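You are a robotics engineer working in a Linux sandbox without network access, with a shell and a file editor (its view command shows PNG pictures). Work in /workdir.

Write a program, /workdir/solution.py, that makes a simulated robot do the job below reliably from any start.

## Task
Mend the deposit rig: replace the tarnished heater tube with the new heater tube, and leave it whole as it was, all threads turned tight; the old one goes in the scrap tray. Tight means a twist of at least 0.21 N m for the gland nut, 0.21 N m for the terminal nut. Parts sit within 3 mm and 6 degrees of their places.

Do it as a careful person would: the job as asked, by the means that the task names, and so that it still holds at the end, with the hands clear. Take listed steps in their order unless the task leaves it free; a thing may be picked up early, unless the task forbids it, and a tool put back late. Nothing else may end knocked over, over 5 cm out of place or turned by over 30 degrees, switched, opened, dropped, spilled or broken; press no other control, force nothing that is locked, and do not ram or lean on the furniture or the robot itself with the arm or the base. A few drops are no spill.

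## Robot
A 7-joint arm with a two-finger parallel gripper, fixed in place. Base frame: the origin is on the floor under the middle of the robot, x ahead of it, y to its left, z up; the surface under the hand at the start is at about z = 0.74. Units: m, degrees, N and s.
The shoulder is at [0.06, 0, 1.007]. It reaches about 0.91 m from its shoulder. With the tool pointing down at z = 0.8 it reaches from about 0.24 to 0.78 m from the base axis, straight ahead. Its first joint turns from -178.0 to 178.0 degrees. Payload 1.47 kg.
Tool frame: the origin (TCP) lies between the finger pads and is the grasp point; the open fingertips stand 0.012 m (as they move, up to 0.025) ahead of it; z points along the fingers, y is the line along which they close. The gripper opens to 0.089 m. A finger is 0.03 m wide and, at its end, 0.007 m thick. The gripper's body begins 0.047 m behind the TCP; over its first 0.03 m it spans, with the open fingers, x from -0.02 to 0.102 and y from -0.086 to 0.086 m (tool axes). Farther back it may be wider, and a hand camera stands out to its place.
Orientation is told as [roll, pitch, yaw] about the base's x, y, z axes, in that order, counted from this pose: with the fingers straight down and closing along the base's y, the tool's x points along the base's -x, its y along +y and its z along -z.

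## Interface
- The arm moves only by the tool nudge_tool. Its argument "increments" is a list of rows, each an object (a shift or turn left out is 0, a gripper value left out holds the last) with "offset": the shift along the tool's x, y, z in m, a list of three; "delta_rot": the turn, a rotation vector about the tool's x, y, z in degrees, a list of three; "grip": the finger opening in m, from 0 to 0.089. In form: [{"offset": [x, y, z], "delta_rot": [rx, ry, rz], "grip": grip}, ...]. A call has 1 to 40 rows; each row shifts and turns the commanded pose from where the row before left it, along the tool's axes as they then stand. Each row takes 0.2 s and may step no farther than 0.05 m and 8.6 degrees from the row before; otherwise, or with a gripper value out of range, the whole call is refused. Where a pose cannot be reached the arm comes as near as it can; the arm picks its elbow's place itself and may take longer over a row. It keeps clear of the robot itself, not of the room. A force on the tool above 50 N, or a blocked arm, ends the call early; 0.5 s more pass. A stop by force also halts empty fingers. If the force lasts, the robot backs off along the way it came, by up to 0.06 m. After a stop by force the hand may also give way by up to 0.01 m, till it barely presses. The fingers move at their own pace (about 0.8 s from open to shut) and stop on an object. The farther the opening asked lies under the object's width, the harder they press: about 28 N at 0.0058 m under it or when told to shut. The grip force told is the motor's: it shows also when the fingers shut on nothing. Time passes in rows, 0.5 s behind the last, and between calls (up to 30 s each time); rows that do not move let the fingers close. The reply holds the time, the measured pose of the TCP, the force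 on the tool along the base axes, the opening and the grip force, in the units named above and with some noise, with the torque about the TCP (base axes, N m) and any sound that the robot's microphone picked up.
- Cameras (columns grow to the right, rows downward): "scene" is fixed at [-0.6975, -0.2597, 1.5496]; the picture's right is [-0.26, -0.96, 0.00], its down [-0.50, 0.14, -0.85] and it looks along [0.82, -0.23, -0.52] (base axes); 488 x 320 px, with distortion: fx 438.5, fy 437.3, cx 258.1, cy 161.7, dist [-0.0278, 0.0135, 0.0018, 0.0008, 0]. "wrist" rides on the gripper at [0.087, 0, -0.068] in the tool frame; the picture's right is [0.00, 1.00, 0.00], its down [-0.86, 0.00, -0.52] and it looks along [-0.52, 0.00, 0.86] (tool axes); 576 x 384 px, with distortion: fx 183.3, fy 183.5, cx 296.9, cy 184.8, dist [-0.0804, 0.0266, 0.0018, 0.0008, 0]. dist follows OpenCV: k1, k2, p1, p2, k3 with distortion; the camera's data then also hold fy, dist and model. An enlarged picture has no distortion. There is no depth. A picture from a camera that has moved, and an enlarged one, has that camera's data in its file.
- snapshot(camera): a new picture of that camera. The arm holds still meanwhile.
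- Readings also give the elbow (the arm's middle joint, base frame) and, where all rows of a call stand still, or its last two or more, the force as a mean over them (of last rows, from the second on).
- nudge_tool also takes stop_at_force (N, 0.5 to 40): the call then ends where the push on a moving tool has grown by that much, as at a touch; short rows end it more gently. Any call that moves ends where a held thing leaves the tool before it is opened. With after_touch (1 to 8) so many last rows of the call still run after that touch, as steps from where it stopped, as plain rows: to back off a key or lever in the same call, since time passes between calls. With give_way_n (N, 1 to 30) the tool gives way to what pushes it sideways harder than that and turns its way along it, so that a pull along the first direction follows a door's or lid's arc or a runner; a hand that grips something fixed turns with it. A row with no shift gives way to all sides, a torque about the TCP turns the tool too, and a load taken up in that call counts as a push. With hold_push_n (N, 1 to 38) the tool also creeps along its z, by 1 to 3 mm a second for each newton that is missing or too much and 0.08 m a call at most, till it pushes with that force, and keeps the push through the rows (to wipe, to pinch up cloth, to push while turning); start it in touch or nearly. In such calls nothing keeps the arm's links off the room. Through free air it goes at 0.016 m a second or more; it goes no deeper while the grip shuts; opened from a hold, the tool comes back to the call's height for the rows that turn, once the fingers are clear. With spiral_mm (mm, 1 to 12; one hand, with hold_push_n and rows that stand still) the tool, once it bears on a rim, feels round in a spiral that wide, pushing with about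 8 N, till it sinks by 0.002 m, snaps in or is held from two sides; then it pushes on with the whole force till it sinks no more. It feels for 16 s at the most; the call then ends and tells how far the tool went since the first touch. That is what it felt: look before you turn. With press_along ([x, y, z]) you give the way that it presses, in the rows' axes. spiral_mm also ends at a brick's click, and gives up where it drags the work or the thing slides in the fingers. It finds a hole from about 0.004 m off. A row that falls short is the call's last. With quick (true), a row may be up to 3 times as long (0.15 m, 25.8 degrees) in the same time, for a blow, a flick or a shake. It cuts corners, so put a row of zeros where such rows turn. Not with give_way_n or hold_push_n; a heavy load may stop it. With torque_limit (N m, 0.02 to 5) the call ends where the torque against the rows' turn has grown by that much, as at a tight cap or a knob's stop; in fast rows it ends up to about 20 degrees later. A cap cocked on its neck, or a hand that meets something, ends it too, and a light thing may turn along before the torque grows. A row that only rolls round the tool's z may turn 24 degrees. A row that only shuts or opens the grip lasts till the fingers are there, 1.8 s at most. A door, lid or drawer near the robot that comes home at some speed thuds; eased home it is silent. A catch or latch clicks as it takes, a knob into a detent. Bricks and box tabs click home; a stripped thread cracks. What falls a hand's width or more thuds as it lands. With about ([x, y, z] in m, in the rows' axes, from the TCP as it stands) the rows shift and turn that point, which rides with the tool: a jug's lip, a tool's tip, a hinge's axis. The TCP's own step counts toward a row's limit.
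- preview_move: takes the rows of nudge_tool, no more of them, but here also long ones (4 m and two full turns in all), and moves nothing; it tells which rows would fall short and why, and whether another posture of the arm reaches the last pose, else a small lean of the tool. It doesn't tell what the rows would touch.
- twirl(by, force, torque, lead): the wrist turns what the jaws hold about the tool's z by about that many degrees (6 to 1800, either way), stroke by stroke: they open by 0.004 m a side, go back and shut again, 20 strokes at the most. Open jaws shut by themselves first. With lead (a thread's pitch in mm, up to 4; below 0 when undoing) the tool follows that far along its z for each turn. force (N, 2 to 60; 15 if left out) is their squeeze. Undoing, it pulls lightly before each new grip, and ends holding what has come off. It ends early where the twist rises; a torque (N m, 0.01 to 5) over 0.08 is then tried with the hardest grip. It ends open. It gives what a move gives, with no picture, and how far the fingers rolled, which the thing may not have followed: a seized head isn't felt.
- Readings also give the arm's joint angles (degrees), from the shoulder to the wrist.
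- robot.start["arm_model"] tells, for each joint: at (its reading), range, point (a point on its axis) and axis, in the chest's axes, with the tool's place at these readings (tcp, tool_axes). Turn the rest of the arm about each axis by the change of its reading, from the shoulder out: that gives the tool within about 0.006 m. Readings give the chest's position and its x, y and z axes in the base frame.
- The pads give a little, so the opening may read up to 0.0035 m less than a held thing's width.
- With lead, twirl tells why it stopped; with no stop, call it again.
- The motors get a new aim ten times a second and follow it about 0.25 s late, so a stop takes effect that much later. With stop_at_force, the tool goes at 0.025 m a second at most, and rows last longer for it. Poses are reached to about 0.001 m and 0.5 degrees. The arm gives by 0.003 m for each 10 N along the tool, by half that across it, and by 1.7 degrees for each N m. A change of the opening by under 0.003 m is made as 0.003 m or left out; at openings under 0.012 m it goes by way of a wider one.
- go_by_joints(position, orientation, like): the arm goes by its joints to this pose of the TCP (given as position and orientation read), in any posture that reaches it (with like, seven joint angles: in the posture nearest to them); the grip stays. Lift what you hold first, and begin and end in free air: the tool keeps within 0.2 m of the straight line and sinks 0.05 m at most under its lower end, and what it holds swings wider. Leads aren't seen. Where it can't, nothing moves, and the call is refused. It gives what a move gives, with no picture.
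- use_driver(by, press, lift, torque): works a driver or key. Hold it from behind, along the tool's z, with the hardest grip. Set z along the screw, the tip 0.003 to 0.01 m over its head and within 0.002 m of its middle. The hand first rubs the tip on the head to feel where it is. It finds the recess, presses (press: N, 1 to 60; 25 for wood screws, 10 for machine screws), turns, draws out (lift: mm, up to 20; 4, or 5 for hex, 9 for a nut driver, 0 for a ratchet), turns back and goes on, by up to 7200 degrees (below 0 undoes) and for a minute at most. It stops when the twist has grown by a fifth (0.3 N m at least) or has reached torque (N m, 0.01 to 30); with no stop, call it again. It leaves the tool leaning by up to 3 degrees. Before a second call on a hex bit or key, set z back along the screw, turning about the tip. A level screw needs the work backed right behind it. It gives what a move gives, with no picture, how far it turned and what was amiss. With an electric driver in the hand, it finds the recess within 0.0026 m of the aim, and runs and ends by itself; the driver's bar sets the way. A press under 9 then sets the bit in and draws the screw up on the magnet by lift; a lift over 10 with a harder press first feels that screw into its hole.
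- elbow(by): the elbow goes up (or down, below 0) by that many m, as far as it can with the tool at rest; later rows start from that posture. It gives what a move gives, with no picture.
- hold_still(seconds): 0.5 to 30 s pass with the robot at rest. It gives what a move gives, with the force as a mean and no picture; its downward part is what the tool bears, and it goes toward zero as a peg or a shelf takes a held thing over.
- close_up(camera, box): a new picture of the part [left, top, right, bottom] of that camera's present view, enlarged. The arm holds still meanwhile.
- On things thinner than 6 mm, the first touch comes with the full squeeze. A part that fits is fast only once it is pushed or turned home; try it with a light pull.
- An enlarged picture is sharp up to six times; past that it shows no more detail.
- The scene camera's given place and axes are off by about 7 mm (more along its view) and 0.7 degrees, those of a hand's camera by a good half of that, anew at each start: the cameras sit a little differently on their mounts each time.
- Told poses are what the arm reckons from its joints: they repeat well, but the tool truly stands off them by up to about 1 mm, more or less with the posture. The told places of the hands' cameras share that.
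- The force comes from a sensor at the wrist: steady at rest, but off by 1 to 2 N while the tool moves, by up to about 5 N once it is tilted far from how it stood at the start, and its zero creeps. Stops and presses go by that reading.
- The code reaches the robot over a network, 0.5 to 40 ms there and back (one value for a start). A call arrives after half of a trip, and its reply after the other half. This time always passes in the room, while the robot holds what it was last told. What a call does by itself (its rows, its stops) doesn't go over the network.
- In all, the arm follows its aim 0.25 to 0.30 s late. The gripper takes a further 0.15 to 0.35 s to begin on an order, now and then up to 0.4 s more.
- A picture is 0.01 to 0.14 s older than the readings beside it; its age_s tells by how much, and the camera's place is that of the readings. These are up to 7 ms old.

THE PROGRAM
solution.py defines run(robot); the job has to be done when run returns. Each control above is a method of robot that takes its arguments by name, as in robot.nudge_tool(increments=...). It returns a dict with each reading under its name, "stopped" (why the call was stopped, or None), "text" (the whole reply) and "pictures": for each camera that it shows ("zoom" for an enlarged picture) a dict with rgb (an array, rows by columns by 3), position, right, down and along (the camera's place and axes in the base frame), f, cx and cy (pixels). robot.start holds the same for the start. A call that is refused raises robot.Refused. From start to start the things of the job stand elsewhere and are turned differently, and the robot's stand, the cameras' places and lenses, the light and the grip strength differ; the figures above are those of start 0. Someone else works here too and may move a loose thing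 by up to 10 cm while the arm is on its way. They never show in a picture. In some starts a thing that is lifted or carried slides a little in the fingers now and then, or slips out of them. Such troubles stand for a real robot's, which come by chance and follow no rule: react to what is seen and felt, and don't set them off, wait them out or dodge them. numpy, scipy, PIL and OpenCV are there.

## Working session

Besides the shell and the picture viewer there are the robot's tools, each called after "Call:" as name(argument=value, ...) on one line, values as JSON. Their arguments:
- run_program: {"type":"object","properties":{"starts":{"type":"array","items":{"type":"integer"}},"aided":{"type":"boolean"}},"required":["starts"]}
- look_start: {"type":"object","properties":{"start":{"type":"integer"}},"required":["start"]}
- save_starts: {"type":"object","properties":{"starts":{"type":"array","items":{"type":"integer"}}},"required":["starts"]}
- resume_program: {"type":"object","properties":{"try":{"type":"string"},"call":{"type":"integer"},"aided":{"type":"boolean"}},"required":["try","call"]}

Start 0 reads:
time_s: 0.0
position: [0.1692, -0.4306, 1.1744]
orientation: [0.0, 0.0, 0.0]
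ft_force: [-0.2, 0.0, -0.2]
wrist_torque: [0.0, -0.03, 0.0]
grip_width: 0.0889
grasp_force: 0.1
joint angles: [-74.6, -2.9, -1.1, 85.9, 0.0, 97.0, 104.2]
elbow: [0.0689, -0.037, 1.3019]
chest position: [-0.0001, -0.0001, 1.007]
chest axes: [[1.0, 0.0, 0.0], [0.0, 1.0, 0.0], [0.0, 0.0, 1.0]]
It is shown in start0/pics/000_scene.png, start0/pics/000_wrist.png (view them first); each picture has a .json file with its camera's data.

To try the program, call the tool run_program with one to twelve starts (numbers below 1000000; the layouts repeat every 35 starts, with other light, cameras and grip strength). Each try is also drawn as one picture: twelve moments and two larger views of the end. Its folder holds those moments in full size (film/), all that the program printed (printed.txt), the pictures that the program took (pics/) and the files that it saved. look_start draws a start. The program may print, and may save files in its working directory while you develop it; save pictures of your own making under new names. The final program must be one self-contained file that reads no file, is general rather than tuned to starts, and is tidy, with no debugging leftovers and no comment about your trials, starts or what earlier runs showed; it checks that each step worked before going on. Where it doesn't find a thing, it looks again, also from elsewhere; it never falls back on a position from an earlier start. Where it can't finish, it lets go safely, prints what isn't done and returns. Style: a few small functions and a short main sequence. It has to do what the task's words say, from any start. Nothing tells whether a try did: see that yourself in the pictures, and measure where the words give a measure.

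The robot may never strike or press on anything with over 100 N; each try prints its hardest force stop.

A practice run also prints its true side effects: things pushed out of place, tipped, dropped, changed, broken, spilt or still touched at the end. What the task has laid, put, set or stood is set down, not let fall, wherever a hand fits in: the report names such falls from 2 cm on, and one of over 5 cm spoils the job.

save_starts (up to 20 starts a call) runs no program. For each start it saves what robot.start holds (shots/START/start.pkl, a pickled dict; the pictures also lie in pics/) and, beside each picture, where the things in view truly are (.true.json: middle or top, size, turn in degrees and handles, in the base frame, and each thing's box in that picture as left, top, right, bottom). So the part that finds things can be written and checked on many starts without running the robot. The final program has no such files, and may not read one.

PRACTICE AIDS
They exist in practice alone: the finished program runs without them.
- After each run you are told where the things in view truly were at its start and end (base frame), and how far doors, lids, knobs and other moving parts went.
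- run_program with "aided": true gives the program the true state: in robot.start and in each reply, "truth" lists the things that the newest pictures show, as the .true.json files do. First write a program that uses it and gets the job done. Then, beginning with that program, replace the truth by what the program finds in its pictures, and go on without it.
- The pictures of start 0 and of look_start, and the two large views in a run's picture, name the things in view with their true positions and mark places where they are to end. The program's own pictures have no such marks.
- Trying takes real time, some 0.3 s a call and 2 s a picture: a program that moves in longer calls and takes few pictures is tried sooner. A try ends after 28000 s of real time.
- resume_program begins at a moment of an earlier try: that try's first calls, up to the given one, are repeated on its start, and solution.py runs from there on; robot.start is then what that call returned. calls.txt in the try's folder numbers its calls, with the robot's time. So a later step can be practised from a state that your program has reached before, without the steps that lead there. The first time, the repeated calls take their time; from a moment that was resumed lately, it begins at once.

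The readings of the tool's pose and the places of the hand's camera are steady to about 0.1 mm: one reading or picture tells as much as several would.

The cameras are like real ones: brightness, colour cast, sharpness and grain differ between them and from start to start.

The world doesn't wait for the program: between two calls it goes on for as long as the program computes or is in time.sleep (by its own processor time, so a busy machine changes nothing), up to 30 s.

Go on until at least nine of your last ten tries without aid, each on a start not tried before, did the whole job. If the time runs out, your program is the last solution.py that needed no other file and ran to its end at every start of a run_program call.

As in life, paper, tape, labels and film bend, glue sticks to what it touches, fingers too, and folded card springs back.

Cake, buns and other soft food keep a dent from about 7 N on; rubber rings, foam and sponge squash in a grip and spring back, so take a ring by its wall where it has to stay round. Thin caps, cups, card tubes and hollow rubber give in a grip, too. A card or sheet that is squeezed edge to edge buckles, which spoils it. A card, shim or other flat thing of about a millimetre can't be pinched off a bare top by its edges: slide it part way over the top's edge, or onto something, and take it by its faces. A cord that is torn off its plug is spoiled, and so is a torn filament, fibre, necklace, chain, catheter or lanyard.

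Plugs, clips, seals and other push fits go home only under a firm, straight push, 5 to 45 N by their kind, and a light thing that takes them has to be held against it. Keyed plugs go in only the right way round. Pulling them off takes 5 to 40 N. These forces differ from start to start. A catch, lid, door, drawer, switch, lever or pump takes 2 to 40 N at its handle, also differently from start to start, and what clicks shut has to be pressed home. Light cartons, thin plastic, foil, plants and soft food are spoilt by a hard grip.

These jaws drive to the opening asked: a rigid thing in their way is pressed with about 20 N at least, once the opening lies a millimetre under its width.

```bash
cd /workdir; ls -laR . | head -50; cat start0/pics/*.json; nproc; free -g; python3 -V
```

```text
.:
total 16
drwxr-xr-x  4 agent agent 4096 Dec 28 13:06 .
drwxr-xr-x 22 root  root  4096 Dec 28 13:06 ..
drwxr-xr-x  2 agent agent 4096 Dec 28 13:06 pics
drwxr-xr-x  3 agent agent 4096 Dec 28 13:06 start0

./pics:
total 8
drwxr-xr-x 2 agent agent 4096 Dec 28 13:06 .
drwxr-xr-x 4 agent agent 4096 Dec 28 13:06 ..

./start0:
total 12
drwxr-xr-x 3 agent agent 4096 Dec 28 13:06 .
drwxr-xr-x 4 agent agent 4096 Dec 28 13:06 ..
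drwxr-xr-x 2 agent agent 4096 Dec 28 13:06 pics

./start0/pics:
total 500
drwxr-xr-x 2 agent agent   4096 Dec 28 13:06 .
drwxr-xr-x 3 agent agent   4096 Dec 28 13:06 ..
-rw-r--r-- 1 agent agent    278 Jan  1  1970 000_scene.json
-rw-r--r-- 1 agent agent 200874 Jan  1  1970 000_scene.png
-rw-r--r-- 1 agent agent    276 Jan  1  1970 000_wrist.json
-rw-r--r-- 1 agent agent 288383 Jan  1  1970 000_wrist.png
{"position": [-0.6975, -0.2597, 1.5496], "right": [-0.2646, -0.9644, 0.0], "down": [-0.5031, 0.138, -0.8531], "along": [0.8227, -0.2257, -0.5217], "f": 438.5, "cx": 258.1, "cy": 161.7, "fy": 437.3, "dist": [-0.0278, 0.0135, 0.0018, 0.0008, 0], "model": "radial", "age_s": 0.088}{"position": [0.0829, -0.4302, 1.2423], "right": [0.0015, 1.0, -0.0006], "down": [0.8567, -0.0009, 0.5158], "along": [0.5158, -0.0013, -0.8567], "f": 183.3, "cx": 296.9, "cy": 184.8, "fy": 183.5, "dist": [-0.0804, 0.0266, 0.0018, 0.0008, 0], "model": "radial", "age_s": 0.028}2
               total        used        free      shared  buff/cache   available
Mem:               3           0           3           0           0           3
Swap:              0           0           0
Python 3.13.15
```

View /workdir/start0/pics/000_scene.png

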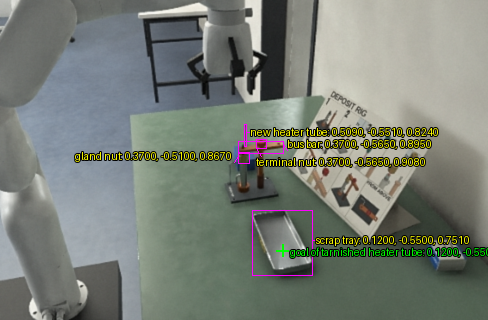

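View /workdir/start0/pics/000_wrist.png

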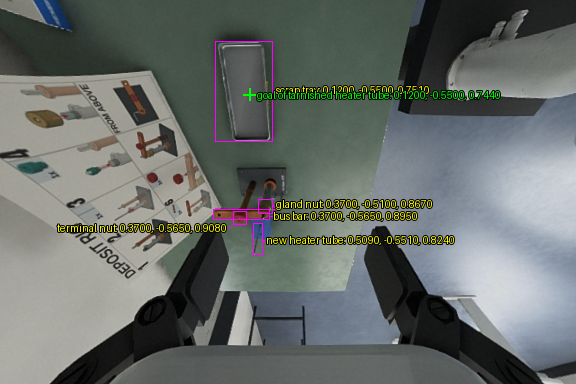

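Call:
save_starts(starts=[0,1,2,3,4,5,6,7,8,9,10,11,12,13,14,15,16,17,18,19])

```text
shots/0: start.pkl, pics/000_scene.true.json, pics/000_wrist.true.json
shots/1: start.pkl, pics/000_scene.true.json, pics/000_wrist.true.json
shots/2: start.pkl, pics/000_scene.true.json, pics/000_wrist.true.json
shots/3: start.pkl, pics/000_scene.true.json, pics/000_wrist.true.json
shots/4: start.pkl, pics/000_scene.true.json, pics/000_wrist.true.json
shots/5: start.pkl, pics/000_scene.true.json, pics/000_wrist.true.json
shots/6: start.pkl, pics/000_scene.true.json, pics/000_wrist.true.json
shots/7: start.pkl, pics/000_scene.true.json, pics/000_wrist.true.json
shots/8: start.pkl, pics/000_scene.true.json, pics/000_wrist.true.json
shots/9: start.pkl, pics/000_scene.true.json, pics/000_wrist.true.json
shots/10: start.pkl, pics/000_scene.true.json, pics/000_wrist.true.json
shots/11: start.pkl, pics/000_scene.true.json, pics/000_wrist.true.json
shots/12: start.pkl, pics/000_scene.true.json, pics/000_wrist.true.json
shots/13: start.pkl, pics/000_scene.true.json, pics/000_wrist.true.json
shots/14: start.pkl, pics/000_scene.true.json, pics/000_wrist.true.json
shots/15: start.pkl, pics/000_scene.true.json, pics/000_wrist.true.json
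shots/16: start.pkl, pics/000_scene.true.json, pics/000_wrist.true.json
shots/17: start.pkl, pics/000_scene.true.json, pics/000_wrist.true.json
shots/18: start.pkl, pics/000_scene.true.json, pics/000_wrist.true.json
shots/19: start.pkl, pics/000_scene.true.json, pics/000_wrist.true.json
```

```bash
cd /workdir; cat > solution.py <<'EOF'
import numpy as np
def run(robot):
    s = robot.start
    print({k:v for k,v in s.items() if k!='pictures'})
    r = robot.close_up(camera='scene', box=[280,80,430,240])
    print(r['text'])
    r = robot.close_up(camera='scene', box=[210,115,310,215])
    r = robot.close_up(camera='wrist', box=[0,60,230,290])
    r = robot.close_up(camera='wrist', box=[200,155,310,265])
    print({k:(v if k!='rgb' else v.shape) for k,v in r['pictures']['zoom'].items()})
EOF
```

```text
(no output)
```

Call:
run_program(starts=[0], aided=true)

```text
start 0: the program ran to its end; ended at 0 s after 4 calls; force stops 0; side effects: none; picture: runs/002_start0/film.png
truly, at the start (base frame, m): new heater tube middle [0.509, -0.551, 0.824], turned 176.0 degrees; bus bar middle [0.37, -0.565, 0.895], turned -90.0 degrees; gland nut middle [0.37, -0.51, 0.867], turned -90.0 degrees; terminal nut middle [0.37, -0.565, 0.908], turned -90.0 degrees; tray top [0.12, -0.55, 0.744], turned 180.0 degrees; scrap tray middle [0.12, -0.55, 0.751], turned 180.0 degrees
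truly, at the end (base frame, m): new heater tube middle [0.509, -0.551, 0.824], turned 176.0 degrees; bus bar middle [0.37, -0.565, 0.895], turned -90.0 degrees; gland nut middle [0.37, -0.51, 0.867], turned -90.0 degrees; terminal nut middle [0.37, -0.565, 0.908], turned -90.0 degrees; tarnished heater tube middle [0.37, -0.51, 0.834], turned -90.0 degrees; tray top [0.12, -0.55, 0.744], turned 180.0 degrees; scrap tray middle [0.12, -0.55, 0.751], turned 180.0 degrees
 0.0]\ngrip_width: 0.0889\ngrasp_force: 0.1\njoint angles: [-74.6, -2.9, -1.1, 85.9, 0.0, 97.0, 104.2]\nelbow: [0.0689, -0.037, 1.3019]\nchest position: [-0.0001, -0.0001, 1.007]\nchest axes: [[1.0, 0.0, 0.0], [0.0, 1.0, 0.0], [0.0, 0.0, 1.0]]', 'time_s': 0.0, 'position': [0.1692, -0.4306, 1.1744], 'orientation': [0.0, 0.0, 0.0], 'ft_force': [-0.2, 0.0, -0.2], 'wrist_torque': [0.0, -0.03, 0.0], 'grip_width': 0.0889, 'grasp_force': 0.1, 'joint angles': [-74.6, -2.9, -1.1, 85.9, 0.0, 97.0, 104.2], 'elbow': [0.0689, -0.037, 1.3019], 'chest position': [-0.0001, -0.0001, 1.007], 'chest axes': [[1.0, 0.0, 0.0], [0.0, 1.0, 0.0], [0.0, 0.0, 1.0]], 'truth': [{'name': 'new heater tube', 'centre': [0.509, -0.551, 0.824], 'size': [0.006, 0.006, 0.161], 'yaw': 176.0, 'tilt': 0, 'foot_top_z': [0.744, 0.905]}, {'name': 'bus bar', 'centre': [0.37, -0.565, 0.895], 'size': [0.134, 0.022, 0.01], 'yaw': -90.0, 'tilt': 0, 'foot_top_z': [0.89, 0.9]}, {'name': 'gland nut', 'centre': [0.37, -0.51, 0.867], 'size': [0.03, 0.03, 0.025], 'yaw': -90.0, 'tilt': 0, 'foot_top_z': [0.855, 0.88]}, {'name': 'terminal nut', 'centre': [0.37, -0.565, 0.908], 'size': [0.028, 0.028, 0.017], 'yaw': -90.0, 'tilt': 0, 'foot_top_z': [0.9, 0.917]}, {'name': 'tray', 'top': [0.12, -0.55, 0.744], 'size': [0.214, 0.094], 'yaw': 180.0}, {'name': 'scrap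 tray', 'centre': [0.12, -0.55, 0.751], 'size': [0.22, 0.1, 0.022], 'yaw': 180.0, 'tilt': 0, 'foot_top_z': [0.74, 0.762]}], 'arm_model': {'at': [-74.58, -2.88, -1.14, 85.86, -0.04, 96.99, 104.24], 'range': [[-175.0, 175.0], [-116.0, 118.0], [-175.0, 175.0], [-3.0, 181.0], [-175.0, 175.0], [-95.0, 178.0], [-175.0, 175.0]], 'point': [[0.06, 0.0, 0.0], [0.06, 0.0, 0.0], [0.0561, 0.0142, 0.2926], [0.069, -0.0366, 0.2953], [0.1504, -0.3569, 0.414], [0.1504, -0.3569, 0.414], [0.1692, -0.4306, 0.3171]], 'axis': [[0.0, 0.0, 1.0], [0.964, 0.2658, 0.0], [-0.0134, 0.0485, 0.9987], [0.9691, 0.2466, 0.001], [0.2446, -0.9619, 0.1222], [0.9691, 0.2465, 0.0003], [0.0005, -0.0004, -1.0]], 'slides': [False, False, False, False, False, False, False], 'tcp': [0.1692, -0.4307, 0.1673], 'tool_axes': [[-1.0, -0.0005, -0.0005], [-0.0005, 1.0, -0.0004], [0.0005, -0.0004, -1.0]]}}
1.99 times; it has an f, cx and cy of its own
{'position': array([ 0.0828, -0.4302,  1.2423]), 'right': array([ 1.7e-03,  1.0e+00, -9.0e-04]), 'down': array([ 0.8568, -0.001 ,  0.5157]), 'along': array([ 0.5157, -0.0016, -0.8568]), 'f': 621.7, 'cx': 435.4, 'cy': 103.6, 'age_s': 0.024, 'rgb': (384, 576, 3)}
```

```bash
cd /workdir; ls -R runs | head -40; cat runs/002_start0/printed.txt | head -c 3000; echo; cat runs/002_start0/calls.txt; python3 - <<'EOF'
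import json,pickle
for i in range(20):
    t={}
    for c in ('scene','wrist'):
        d=json.load(open(f'shots/{i}/pics/000_{c}.true.json'))
        if i==0: print(d)
    s=pickle.load(open(f'shots/{i}/start.pkl','rb'))
    print(i,s['position'],s['orientation'],s['chest position'],s['joint angles'])
EOF
```

```text
runs:
002_start0

runs/002_start0:
calls.txt
film
film.png
pics
printed.txt
solution.py

runs/002_start0/film:
00_0s.png
01_0s.png
02_0s.png
03_0s.png
04_0s.png
05_0s.png
06_0s.png
07_0s.png
08_0s.png
09_0s.png
10_0s.png
11_0s.png

runs/002_start0/pics:
000_scene.json
000_scene.png
000_wrist.json
000_wrist.png
001_zoom.json
001_zoom.png
002_zoom.json
002_zoom.png
003_zoom.json
003_zoom.png
004_zoom.json
004_zoom.png
{'stopped': None, 'text': 'time_s: 0.0\nposition: [0.1692, -0.4306, 1.1744]\norientation: [0.0, 0.0, 0.0]\nft_force: [-0.2, 0.0, -0.2]\nwrist_torque: [0.0, -0.03, 0.0]\ngrip_width: 0.0889\ngrasp_force: 0.1\njoint angles: [-74.6, -2.9, -1.1, 85.9, 0.0, 97.0, 104.2]\nelbow: [0.0689, -0.037, 1.3019]\nchest position: [-0.0001, -0.0001, 1.007]\nchest axes: [[1.0, 0.0, 0.0], [0.0, 1.0, 0.0], [0.0, 0.0, 1.0]]', 'time_s': 0.0, 'position': [0.1692, -0.4306, 1.1744], 'orientation': [0.0, 0.0, 0.0], 'ft_force': [-0.2, 0.0, -0.2], 'wrist_torque': [0.0, -0.03, 0.0], 'grip_width': 0.0889, 'grasp_force': 0.1, 'joint angles': [-74.6, -2.9, -1.1, 85.9, 0.0, 97.0, 104.2], 'elbow': [0.0689, -0.037, 1.3019], 'chest position': [-0.0001, -0.0001, 1.007], 'chest axes': [[1.0, 0.0, 0.0], [0.0, 1.0, 0.0], [0.0, 0.0, 1.0]], 'truth': [{'name': 'new heater tube', 'centre': [0.509, -0.551, 0.824], 'size': [0.006, 0.006, 0.161], 'yaw': 176.0, 'tilt': 0, 'foot_top_z': [0.744, 0.905]}, {'name': 'bus bar', 'centre': [0.37, -0.565, 0.895], 'size': [0.134, 0.022, 0.01], 'yaw': -90.0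, 'tilt': 0, 'foot_top_z': [0.89, 0.9]}, {'name': 'gland nut', 'centre': [0.37, -0.51, 0.867], 'size': [0.03, 0.03, 0.025], 'yaw': -90.0, 'tilt': 0, 'foot_top_z': [0.855, 0.88]}, {'name': 'terminal nut', 'centre': [0.37, -0.565, 0.908], 'size': [0.028, 0.028, 0.017], 'yaw': -90.0, 'tilt': 0, 'foot_top_z': [0.9, 0.917]}, {'name': 'tray', 'top': [0.12, -0.55, 0.744], 'size': [0.214, 0.094], 'yaw': 180.0}, {'name': 'scrap tray', 'centre': [0.12, -0.55, 0.751], 'size': [0.22, 0.1, 0.022], 'yaw': 180.0, 'tilt': 0, 'foot_top_z': [0.74, 0.762]}], 'arm_model': {'at': [-74.58, -2.88, -1.14, 85.86, -0.04, 96.99, 104.24], 'range': [[-175.0, 175.0], [-116.0, 118.0], [-175.0, 175.0], [-3.0, 181.0], [-175.0, 175.0], [-95.0, 178.0], [-175.0, 175.0]], 'point': [[0.06, 0.0, 0.0], [0.06, 0.0, 0.0], [0.0561, 0.0142, 0.2926], [0.069, -0.0366, 0.2953], [0.1504, -0.3569, 0.414], [0.1504, -0.3569, 0.414], [0.1692, -0.4306, 0.3171]], 'axis': [[0.0, 0.0, 1.0], [0.964, 0.2658, 0.0], [-0.0134, 0.0485, 0.9987], [0.9691, 0.2466, 0.001], [0.2446, -0.9619, 0.1222], [0.9691, 0.2465, 0.0003], [0.0005, -0.0004, -1.0]], 'slides': [False, False, False, False, False, False, False], 'tcp': [0.1692, -0.4307, 0.1673], 'tool_axes': [[-1.0, -0.0005, -0.0005], [-0.0005, 1.0, -0.0004], [0.0005, -0.0004, -1.0]]}}
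1.99 times; it has an f, cx and cy of its own
{'position': array([ 0.0828, -0.4302,  1.2423]), 'right': array([ 1.7e-03,  1.0e+00, -9.0e-04]), 'down': array([ 0.8568, -0.001 ,  0.5157]), 'along': array([ 0.5157, -0.0016, -0.8568]), 'f': 621.7, 'cx': 435.4, 'cy': 103.6, 'age_s': 0.024, 'rgb': (384, 576, 3)}

1 0.0 s close_up
2 0.1 s close_up
3 0.1 s close_up
4 0.1 s close_up
{'time_s': 0.0, 'things': [{'name': 'new heater tube', 'centre': [0.509, -0.551, 0.824], 'size': [0.006, 0.006, 0.161], 'yaw': 176.0, 'tilt': 0, 'foot_top_z': [0.744, 0.905], 'box': [244, 124, 246, 146]}, {'name': 'bus bar', 'centre': [0.37, -0.565, 0.895], 'size': [0.134, 0.022, 0.01], 'yaw': -90.0, 'tilt': 0, 'foot_top_z': [0.89, 0.9], 'box': [238, 141, 283, 153]}, {'name': 'gland nut', 'centre': [0.37, -0.51, 0.867], 'size': [0.03, 0.03, 0.025], 'yaw': -90.0, 'tilt': 0, 'foot_top_z': [0.855, 0.88], 'box': [238, 152, 249, 163]}, {'name': 'terminal nut', 'centre': [0.37, -0.565, 0.908], 'size': [0.028, 0.028, 0.017], 'yaw': -90.0, 'tilt': 0, 'foot_top_z': [0.9, 0.917], 'box': [256, 139, 266, 148]}, {'name': 'tray', 'top': [0.12, -0.55, 0.744], 'size': [0.214, 0.094], 'yaw': 180.0}, {'name': 'scrap tray', 'centre': [0.12, -0.55, 0.751], 'size': [0.22, 0.1, 0.022], 'yaw': 180.0, 'tilt': 0, 'foot_top_z': [0.74, 0.762], 'box': [252, 210, 312, 275]}]}
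{'time_s': 0.0, 'things': [{'name': 'new heater tube', 'centre': [0.509, -0.551, 0.824], 'size': [0.006, 0.006, 0.161], 'yaw': 176.0, 'tilt': 0, 'foot_top_z': [0.744, 0.905], 'box': [253, 223, 262, 255]}, {'name': 'bus bar', 'centre': [0.37, -0.565, 0.895], 'size': [0.134, 0.022, 0.01], 'yaw': -90.0, 'tilt': 0, 'foot_top_z': [0.89, 0.9], 'box': [213, 209, 269, 219]}, {'name': 'gland nut', 'centre': [0.37, -0.51, 0.867], 'size': [0.03, 0.03, 0.025], 'yaw': -90.0, 'tilt': 0, 'foot_top_z': [0.855, 0.88], 'box': [258, 199, 272, 213]}, {'name': 'terminal nut', 'centre': [0.37, -0.565, 0.908], 'size': [0.028, 0.028, 0.017], 'yaw': -90.0, 'tilt': 0, 'foot_top_z': [0.9, 0.917], 'box': [233, 211, 246, 224]}, {'name': 'tray', 'top': [0.12, -0.55, 0.744], 'size': [0.214, 0.094], 'yaw': 180.0}, {'name': 'scrap tray', 'centre': [0.12, -0.55, 0.751], 'size': [0.22, 0.1, 0.022], 'yaw': 180.0, 'tilt': 0, 'foot_top_z': [0.74, 0.762], 'box': [215, 41, 272, 141]}]}
0 [0.1692, -0.4306, 1.1744] [0.0, 0.0, 0.0] [-0.0001, -0.0001, 1.007] [-74.6, -2.9, -1.1, 85.9, 0.0, 97.0, 104.2]
1 [0.3902, 0.2327, 1.1738] [0.0, 0.0, 0.0] [-0.0, 0.0, 1.0069] [44.2, -11.0, -7.7, 94.3, -1.5, 96.5, -143.5]
2 [0.3524, -0.1836, 1.1818] [0.0, 0.0, 0.0] [-0.0001, -0.0, 1.007] [-35.5, -21.3, 2.4, 102.4, 0.9, 98.8, 146.9]
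3 [0.4057, -0.2373, 1.1593] [0.1, 0.1, 0.0] [0.0001, -0.0001, 1.0069] [-37.8, -8.7, 3.0, 94.6, 0.5, 94.2, 145.1]
4 [0.353, 0.329, 1.1961] [0.0, 0.0, 0.0] [-0.0, -0.0002, 1.0069] [46.0, -1.9, 2.2, 80.8, 0.1, 101.0, -131.8]
5 [0.3591, 0.1558, 1.1238] [0.0, 0.0, 0.0] [-0.0001, 0.0, 1.007] [67.8, -30.9, -28.1, 115.5, -14.0, 92.3, -137.4]
6 [0.2885, -0.2753, 1.1061] [0.0, 0.0, 0.0] [-0.0001, 0.0001, 1.0071] [-46.7, -22.8, -2.8, 116.5, -1.1, 86.3, 130.8]
7 [0.3902, 0.2492, 1.1793] [0.0, -0.1, 0.1] [-0.0, -0.0001, 1.0069] [38.8, -8.6, -1.5, 91.1, -0.3, 97.5, -142.8]
8 [0.2953, 0.1242, 1.1833] [-0.1, -0.2, 0.0] [0.0002, -0.0001, 1.0071] [60.1, -38.2, -17.3, 111.7, -11.3, 104.9, -136.7]
9 [0.3905, 0.0307, 1.1311] [-0.1, -0.1, 0.0] [0.0, 0.0, 1.007] [69.6, -41.0, -39.7, 113.8, -25.2, 99.0, -146.7]
10 [0.3898, -0.0359, 1.1745] [0.0, 0.0, -0.1] [0.0001, -0.0001, 1.007] [-81.3, -42.4, 41.7, 103.9, 28.2, 108.1, 141.7]
11 [0.3852, -0.0706, 1.1274] [0.0, 0.0, 0.0] [-0.0002, 0.0001, 1.007] [-83.0, -44.7, 42.2, 113.8, 28.8, 100.9, 135.7]
12 [0.3915, 0.0101, 1.1211] [-0.1, -0.1, 0.0] [0.0001, -0.0, 1.007] [69.8, -44.0, -41.4, 115.5, -27.8, 99.2, -147.5]
13 [0.0563, 0.3877, 1.1715] [-0.1, 0.0, 0.0] [-0.0, -0.0, 1.0069] [89.9, -14.0, 0.5, 97.7, 0.1, 96.3, -89.6]
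14 [0.4231, -0.0717, 1.0999] [0.1, 0.1, -0.1] [-0.0002, 0.0, 1.007] [-90.4, -44.6, 51.0, 113.1, 33.4, 97.5, 135.8]
15 [0.4274, -0.0462, 1.1405] [-0.1, 0.1, 0.0] [0.0001, 0.0002, 1.007] [-90.7, -43.9, 50.2, 105.0, 33.2, 104.0, 139.2]
16 [0.3883, -0.0505, 1.1648] [0.0, 0.0, 0.0] [-0.0, -0.0001, 1.0069] [-82.0, -42.4, 41.6, 106.2, 27.8, 106.2, 139.6]
17 [0.472, -0.2332, 1.1183] [0.0, 0.0, 0.0] [-0.0, 0.0, 1.0069] [-27.2, 0.0, -2.3, 92.0, 0.0, 88.0, 150.4]
18 [0.3827, 0.0833, 1.1104] [0.0, 0.0, 0.1] [0.0, -0.0, 1.007] [72.7, -39.2, -38.1, 118.0, -23.1, 94.3, -140.5]
19 [0.3697, -0.3702, 1.1079] [0.0, 0.0, 0.0] [-0.0002, 0.0001, 1.0069] [-49.9, 1.5, -0.1, 92.1, 0.0, 86.4, 129.9]
```

View /workdir/runs/002_start0/pics/001_zoom.png

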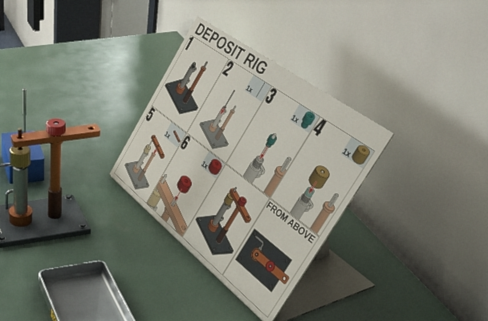

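View /workdir/runs/002_start0/pics/002_zoom.png

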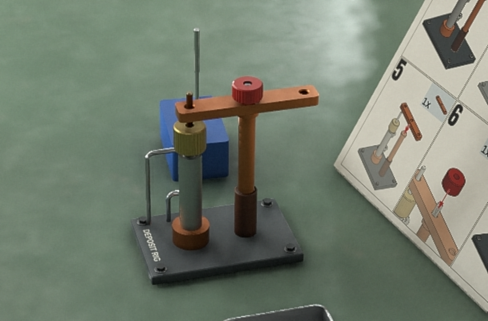

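View /workdir/runs/002_start0/pics/003_zoom.png

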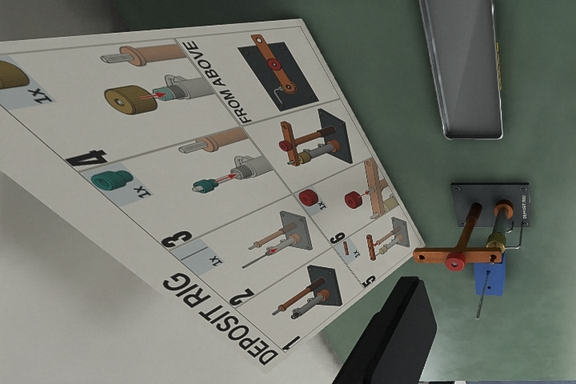

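View /workdir/runs/002_start0/pics/004_zoom.png

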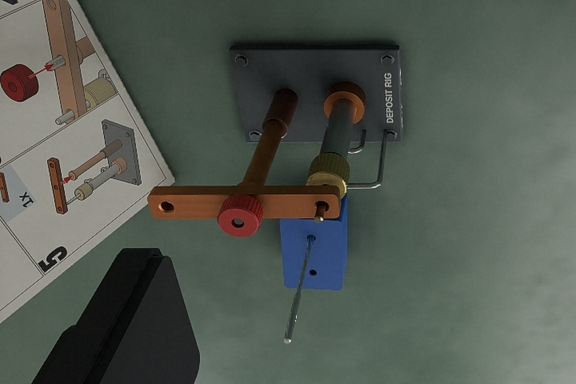

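View /workdir/runs/002_start0/film.png

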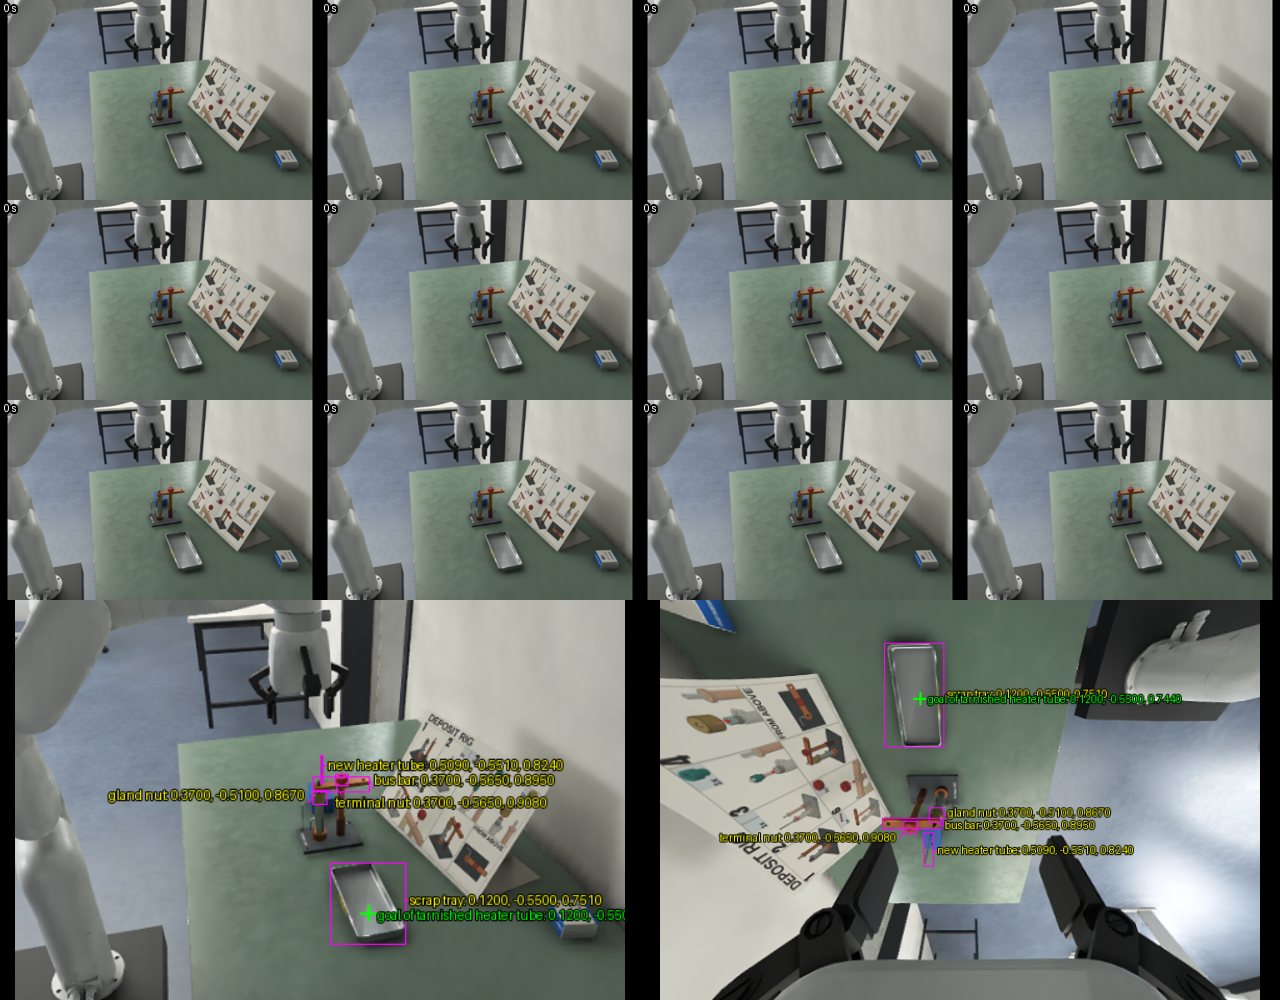

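```bash
cd /workdir; python3 - <<'EOF'
import json,pickle
import numpy as np
from PIL import Image
ims=[];imw=[]
for i in range(20):
    t={}
    for c in ('scene','wrist'):
        d=json.load(open(f'shots/{i}/pics/000_{c}.true.json'))
        for x in d['things']: t[x['name']]=x
    s=pickle.load(open(f'shots/{i}/start.pkl','rb'))
    print(i,s['position'])
    for k,v in t.items():
        print('    ',k,v.get('centre',v.get('top')),v['size'],v['yaw'],v.get('foot_top_z'))
    ims.append(s['pictures']['scene']['rgb']);imw.append(s['pictures']['wrist']['rgb'])
print([i.shape for i in ims],[i.shape for i in imw])
def sheet(ims,n,name):
    h=max(i.shape[0] for i in ims);w=max(i.shape[1] for i in ims)
    rows=(len(ims)+n-1)//n
    S=np.zeros((rows*h,n*w,3),np.uint8)
    for k,i in enumerate(ims):
        S[k//n*h:k//n*h+i.shape[0],k%n*w:k%n*w+i.shape[1]]=i
    Image.fromarray(S).save(name)
sheet(ims,4,'pics/scene_all.png');sheet(imw[:12],3,'pics/wrist_a.png');sheet(imw[12:],3,'pics/wrist_b.png')
EOF
```

```text
0 [0.1692, -0.4306, 1.1744]
     new heater tube [0.509, -0.551, 0.824] [0.006, 0.006, 0.161] 176.0 [0.744, 0.905]
     bus bar [0.37, -0.565, 0.895] [0.134, 0.022, 0.01] -90.0 [0.89, 0.9]
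     gland nut [0.37, -0.51, 0.867] [0.03, 0.03, 0.025] -90.0 [0.855, 0.88]
     terminal nut [0.37, -0.565, 0.908] [0.028, 0.028, 0.017] -90.0 [0.9, 0.917]
     tray [0.12, -0.55, 0.744] [0.214, 0.094] 180.0 None
     scrap tray [0.12, -0.55, 0.751] [0.22, 0.1, 0.022] 180.0 [0.74, 0.762]
1 [0.3902, 0.2327, 1.1738]
     new heater tube [0.262, 0.587, 0.824] [0.006, 0.006, 0.161] -54.0 [0.744, 0.905]
     bus bar [0.385, 0.555, 0.895] [0.134, 0.022, 0.01] 45.0 [0.89, 0.9]
     gland nut [0.346, 0.516, 0.867] [0.03, 0.03, 0.025] 45.0 [0.855, 0.88]
     terminal nut [0.385, 0.555, 0.908] [0.028, 0.028, 0.017] 45.0 [0.9, 0.917]
     tarnished heater tube [0.346, 0.516, 0.834] [0.006, 0.006, 0.161] 45.0 [0.754, 0.915]
     tray [0.552, 0.368, 0.744] [0.214, 0.094] -45.0 None
2 [0.3524, -0.1836, 1.1818]
     new heater tube [0.695, -0.266, 0.824] [0.006, 0.006, 0.161] -68.0 [0.744, 0.905]
     bus bar [0.565, -0.33, 0.895] [0.134, 0.022, 0.01] 0.0 [0.89, 0.9]
     gland nut [0.51, -0.33, 0.867] [0.03, 0.03, 0.025] 0.0 [0.855, 0.88]
     terminal nut [0.565, -0.33, 0.908] [0.028, 0.028, 0.017] 0.0 [0.9, 0.917]
     tray [0.55, -0.58, 0.744] [0.214, 0.094] -90.0 None
3 [0.4057, -0.2373, 1.1593]
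     new heater tube [0.536, 0.196, 0.824] [0.006, 0.006, 0.161] -72.0 [0.744, 0.905]
     bus bar [0.665, 0.07, 0.895] [0.134, 0.022, 0.01] 0.0 [0.89, 0.9]
     gland nut [0.61, 0.07, 0.867] [0.03, 0.03, 0.025] 0.0 [0.855, 0.88]
     terminal nut [0.665, 0.07, 0.908] [0.028, 0.028, 0.017] 0.0 [0.9, 0.917]
     tray [0.65, -0.18, 0.744] [0.214, 0.094] -90.0 None
4 [0.353, 0.329, 1.1961]
     new heater tube [0.67, 0.276, 0.824] [0.006, 0.006, 0.161] -67.0 [0.744, 0.905]
     bus bar [0.665, 0.07, 0.895] [0.134, 0.022, 0.01] 0.0 [0.89, 0.9]
     gland nut [0.61, 0.07, 0.867] [0.03, 0.03, 0.025] 0.0 [0.855, 0.88]
     terminal nut [0.665, 0.07, 0.908] [0.028, 0.028, 0.017] 0.0 [0.9, 0.917]
     tray [0.65, -0.18, 0.744] [0.214, 0.094] -90.0 None
5 [0.3591, 0.1558, 1.1238]
     new heater tube [0.245, 0.533, 0.824] [0.006, 0.006, 0.161] -41.0 [0.744, 0.905]
     bus bar [0.421, 0.52, 0.895] [0.134, 0.022, 0.01] 45.0 [0.89, 0.9]
     gland nut [0.382, 0.481, 0.867] [0.03, 0.03, 0.025] 45.0 [0.855, 0.88]
     terminal nut [0.421, 0.52, 0.908] [0.028, 0.028, 0.017] 45.0 [0.9, 0.917]
     tarnished heater tube [0.382, 0.481, 0.834] [0.006, 0.006, 0.161] 45.0 [0.754, 0.915]
     tray [0.587, 0.332, 0.744] [0.214, 0.094] -45.0 None
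6 [0.2885, -0.2753, 1.1061]
     new heater tube [0.639, -0.288, 0.824] [0.006, 0.006, 0.161] -157.0 [0.744, 0.905]
     bus bar [0.52, -0.421, 0.895] [0.134, 0.022, 0.01] -45.0 [0.89, 0.9]
     gland nut [0.481, -0.382, 0.867] [0.03, 0.03, 0.025] -45.0 [0.855, 0.88]
     terminal nut [0.52, -0.421, 0.908] [0.028, 0.028, 0.017] -45.0 [0.9, 0.917]
     tray [0.332, -0.587, 0.744] [0.214, 0.094] -135.0 None
7 [0.3902, 0.2492, 1.1793]
     new heater tube [0.43, 0.467, 0.824] [0.006, 0.006, 0.161] -112.0 [0.744, 0.905]
     bus bar [0.565, 0.27, 0.895] [0.134, 0.022, 0.01] 0.0 [0.89, 0.9]
     gland nut [0.51, 0.27, 0.867] [0.03, 0.03, 0.025] 0.0 [0.855, 0.88]
     terminal nut [0.565, 0.27, 0.908] [0.028, 0.028, 0.017] 0.0 [0.9, 0.917]
     tray [0.55, 0.02, 0.744] [0.214, 0.094] -90.0 None
8 [0.2953, 0.1242, 1.1833]
     new heater tube [0.356, 0.451, 0.824] [0.006, 0.006, 0.161] -57.0 [0.744, 0.905]
     bus bar [0.527, 0.484, 0.895] [0.134, 0.022, 0.01] 45.0 [0.89, 0.9]
     gland nut [0.488, 0.445, 0.867] [0.03, 0.03, 0.025] 45.0 [0.855, 0.88]
     terminal nut [0.527, 0.484, 0.908] [0.028, 0.028, 0.017] 45.0 [0.9, 0.917]
     tarnished heater tube [0.488, 0.446, 0.834] [0.006, 0.006, 0.161] 45.0 [0.754, 0.915]
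     tray [0.693, 0.297, 0.744] [0.214, 0.094] -45.0 None
9 [0.3905, 0.0307, 1.1311]
     new heater tube [0.676, 0.057, 0.824] [0.006, 0.006, 0.161] -57.0 [0.744, 0.905]
     bus bar [0.565, -0.13, 0.895] [0.134, 0.022, 0.01] 0.0 [0.89, 0.9]
     gland nut [0.51, -0.13, 0.867] [0.03, 0.03, 0.025] 0.0 [0.855, 0.88]
     terminal nut [0.565, -0.13, 0.908] [0.028, 0.028, 0.017] 0.0 [0.9, 0.917]
     tray [0.55, -0.38, 0.744] [0.214, 0.094] -90.0 None
10 [0.3898, -0.0359, 1.1745]
     new heater tube [0.524, -0.311, 0.824] [0.006, 0.006, 0.161] -112.0 [0.744, 0.905]
     bus bar [0.52, -0.492, 0.895] [0.134, 0.022, 0.01] -45.0 [0.89, 0.9]
     gland nut [0.481, -0.453, 0.867] [0.03, 0.03, 0.025] -45.0 [0.855, 0.88]
     terminal nut [0.52, -0.492, 0.908] [0.028, 0.028, 0.017] -45.0 [0.9, 0.917]
     tarnished heater tube [0.481, -0.453, 0.834] [0.006, 0.006, 0.161] -45.0 [0.754, 0.915]
     tray [0.332, -0.658, 0.744] [0.214, 0.094] -135.0 None
11 [0.3852, -0.0706, 1.1274]
     new heater tube [0.618, -0.131, 0.824] [0.006, 0.006, 0.161] -61.0 [0.744, 0.905]
     bus bar [0.615, -0.28, 0.895] [0.134, 0.022, 0.01] 0.0 [0.89, 0.9]
     gland nut [0.56, -0.28, 0.867] [0.03, 0.03, 0.025] 0.0 [0.855, 0.88]
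     terminal nut [0.615, -0.28, 0.908] [0.028, 0.028, 0.017] 0.0 [0.9, 0.917]
     tray [0.6, -0.53, 0.744] [0.214, 0.094] -90.0 None
     heater tube holder [0.606, -0.11, 0.762] [0.096, 0.06, 0.044] -61.0 [0.74, 0.784]
12 [0.3915, 0.0101, 1.1211]
     new heater tube [0.465, 0.571, 0.824] [0.006, 0.006, 0.161] -92.0 [0.744, 0.905]
     bus bar [0.565, 0.37, 0.895] [0.134, 0.022, 0.01] 0.0 [0.89, 0.9]
     gland nut [0.51, 0.37, 0.867] [0.03, 0.03, 0.025] 0.0 [0.855, 0.88]
     terminal nut [0.565, 0.37, 0.908] [0.028, 0.028, 0.017] 0.0 [0.9, 0.917]
     tarnished heater tube [0.51, 0.37, 0.834] [0.006, 0.006, 0.161] 0.0 [0.754, 0.915]
     tray [0.55, 0.12, 0.744] [0.214, 0.094] -90.0 None
     scrap tray [0.55, 0.12, 0.751] [0.22, 0.1, 0.022] -90.0 [0.74, 0.762]
13 [0.0563, 0.3877, 1.1715]
     new heater tube [0.315, 0.526, 0.824] [0.006, 0.006, 0.161] -32.0 [0.744, 0.905]
     bus bar [0.491, 0.52, 0.895] [0.134, 0.022, 0.01] 45.0 [0.89, 0.9]
     gland nut [0.453, 0.481, 0.867] [0.03, 0.03, 0.025] 45.0 [0.855, 0.88]
     terminal nut [0.491, 0.52, 0.908] [0.028, 0.028, 0.017] 45.0 [0.9, 0.917]
     tray [0.658, 0.332, 0.744] [0.214, 0.094] -45.0 None
14 [0.4231, -0.0717, 1.0999]
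     new heater tube [0.578, -0.431, 0.824] [0.006, 0.006, 0.161] -131.0 [0.744, 0.905]
     bus bar [0.449, -0.492, 0.895] [0.134, 0.022, 0.01] -45.0 [0.89, 0.9]
     gland nut [0.41, -0.453, 0.867] [0.03, 0.03, 0.025] -45.0 [0.855, 0.88]
     terminal nut [0.449, -0.492, 0.908] [0.028, 0.028, 0.017] -45.0 [0.9, 0.917]
     tarnished heater tube [0.41, -0.453, 0.834] [0.006, 0.006, 0.161] -45.0 [0.754, 0.915]
     tray [0.261, -0.658, 0.744] [0.214, 0.094] -135.0 None
15 [0.4274, -0.0462, 1.1405]
     new heater tube [0.75, 0.093, 0.824] [0.006, 0.006, 0.161] -51.0 [0.744, 0.905]
     bus bar [0.615, 0.02, 0.895] [0.134, 0.022, 0.01] 0.0 [0.89, 0.9]
     gland nut [0.56, 0.02, 0.867] [0.03, 0.03, 0.025] 0.0 [0.855, 0.88]
     terminal nut [0.615, 0.02, 0.908] [0.028, 0.028, 0.017] 0.0 [0.9, 0.917]
     tray [0.6, -0.23, 0.744] [0.214, 0.094] -90.0 None
16 [0.3883, -0.0505, 1.1648]
     new heater tube [0.572, -0.103, 0.824] [0.006, 0.006, 0.161] -73.0 [0.744, 0.905]
     bus bar [0.565, -0.23, 0.895] [0.134, 0.022, 0.01] 0.0 [0.89, 0.9]
     gland nut [0.51, -0.23, 0.867] [0.03, 0.03, 0.025] 0.0 [0.855, 0.88]
     terminal nut [0.565, -0.23, 0.908] [0.028, 0.028, 0.017] 0.0 [0.9, 0.917]
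     tray [0.55, -0.48, 0.744] [0.214, 0.094] -90.0 None
     heater tube holder [0.565, -0.08, 0.762] [0.096, 0.06, 0.044] -73.0 [0.74, 0.784]
17 [0.472, -0.2332, 1.1183]
     new heater tube [0.574, -0.267, 0.824] [0.006, 0.006, 0.161] -174.0 [0.744, 0.905]
     bus bar [0.449, -0.421, 0.895] [0.134, 0.022, 0.01] -45.0 [0.89, 0.9]
     gland nut [0.41, -0.382, 0.867] [0.03, 0.03, 0.025] -45.0 [0.855, 0.88]
     terminal nut [0.449, -0.421, 0.908] [0.028, 0.028, 0.017] -45.0 [0.9, 0.917]
     tarnished heater tube [0.41, -0.382, 0.834] [0.006, 0.006, 0.161] -45.0 [0.754, 0.915]
     tray [0.262, -0.587, 0.744] [0.214, 0.094] -135.0 None
     heater tube holder [0.597, -0.264, 0.762] [0.096, 0.06, 0.044] -174.0 [0.74, 0.784]
18 [0.3827, 0.0833, 1.1104]
     new heater tube [0.643, 0.232, 0.824] [0.006, 0.006, 0.161] -94.0 [0.744, 0.905]
     bus bar [0.615, 0.02, 0.895] [0.134, 0.022, 0.01] 0.0 [0.89, 0.9]
     gland nut [0.56, 0.02, 0.867] [0.03, 0.03, 0.025] 0.0 [0.855, 0.88]
     terminal nut [0.615, 0.02, 0.908] [0.028, 0.028, 0.017] 0.0 [0.9, 0.917]
     tray [0.6, -0.23, 0.744] [0.214, 0.094] -90.0 None
19 [0.3697, -0.3702, 1.1079]
     new heater tube [0.652, -0.161, 0.824] [0.006, 0.006, 0.161] -77.0 [0.744, 0.905]
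     bus bar [0.615, -0.28, 0.895] [0.134, 0.022, 0.01] 0.0 [0.89, 0.9]
     gland nut [0.56, -0.28, 0.867] [0.03, 0.03, 0.025] 0.0 [0.855, 0.88]
     terminal nut [0.615, -0.28, 0.908] [0.028, 0.028, 0.017] 0.0 [0.9, 0.917]
     tarnished heater tube [0.56, -0.28, 0.834] [0.006, 0.006, 0.161] 0.0 [0.754, 0.915]
     tray [0.6, -0.53, 0.744] [0.214, 0.094] -90.0 None
[(320, 488, 3), (320, 488, 3), (320, 488, 3), (320, 488, 3), (320, 488, 3), (320, 488, 3), (320, 488, 3), (320, 488, 3), (320, 488, 3), (320, 488, 3), (320, 488, 3), (320, 488, 3), (320, 488, 3), (320, 488, 3), (320, 488, 3), (320, 488, 3), (320, 488, 3), (320, 488, 3), (320, 488, 3), (320, 488, 3)] [(384, 576, 3), (384, 576, 3), (384, 576, 3), (384, 576, 3), (384, 576, 3), (384, 576, 3), (384, 576, 3), (384, 576, 3), (384, 576, 3), (384, 576, 3), (384, 576, 3), (384, 576, 3), (384, 576, 3), (384, 576, 3), (384, 576, 3), (384, 576, 3), (384, 576, 3), (384, 576, 3), (384, 576, 3), (384, 576, 3)]
```

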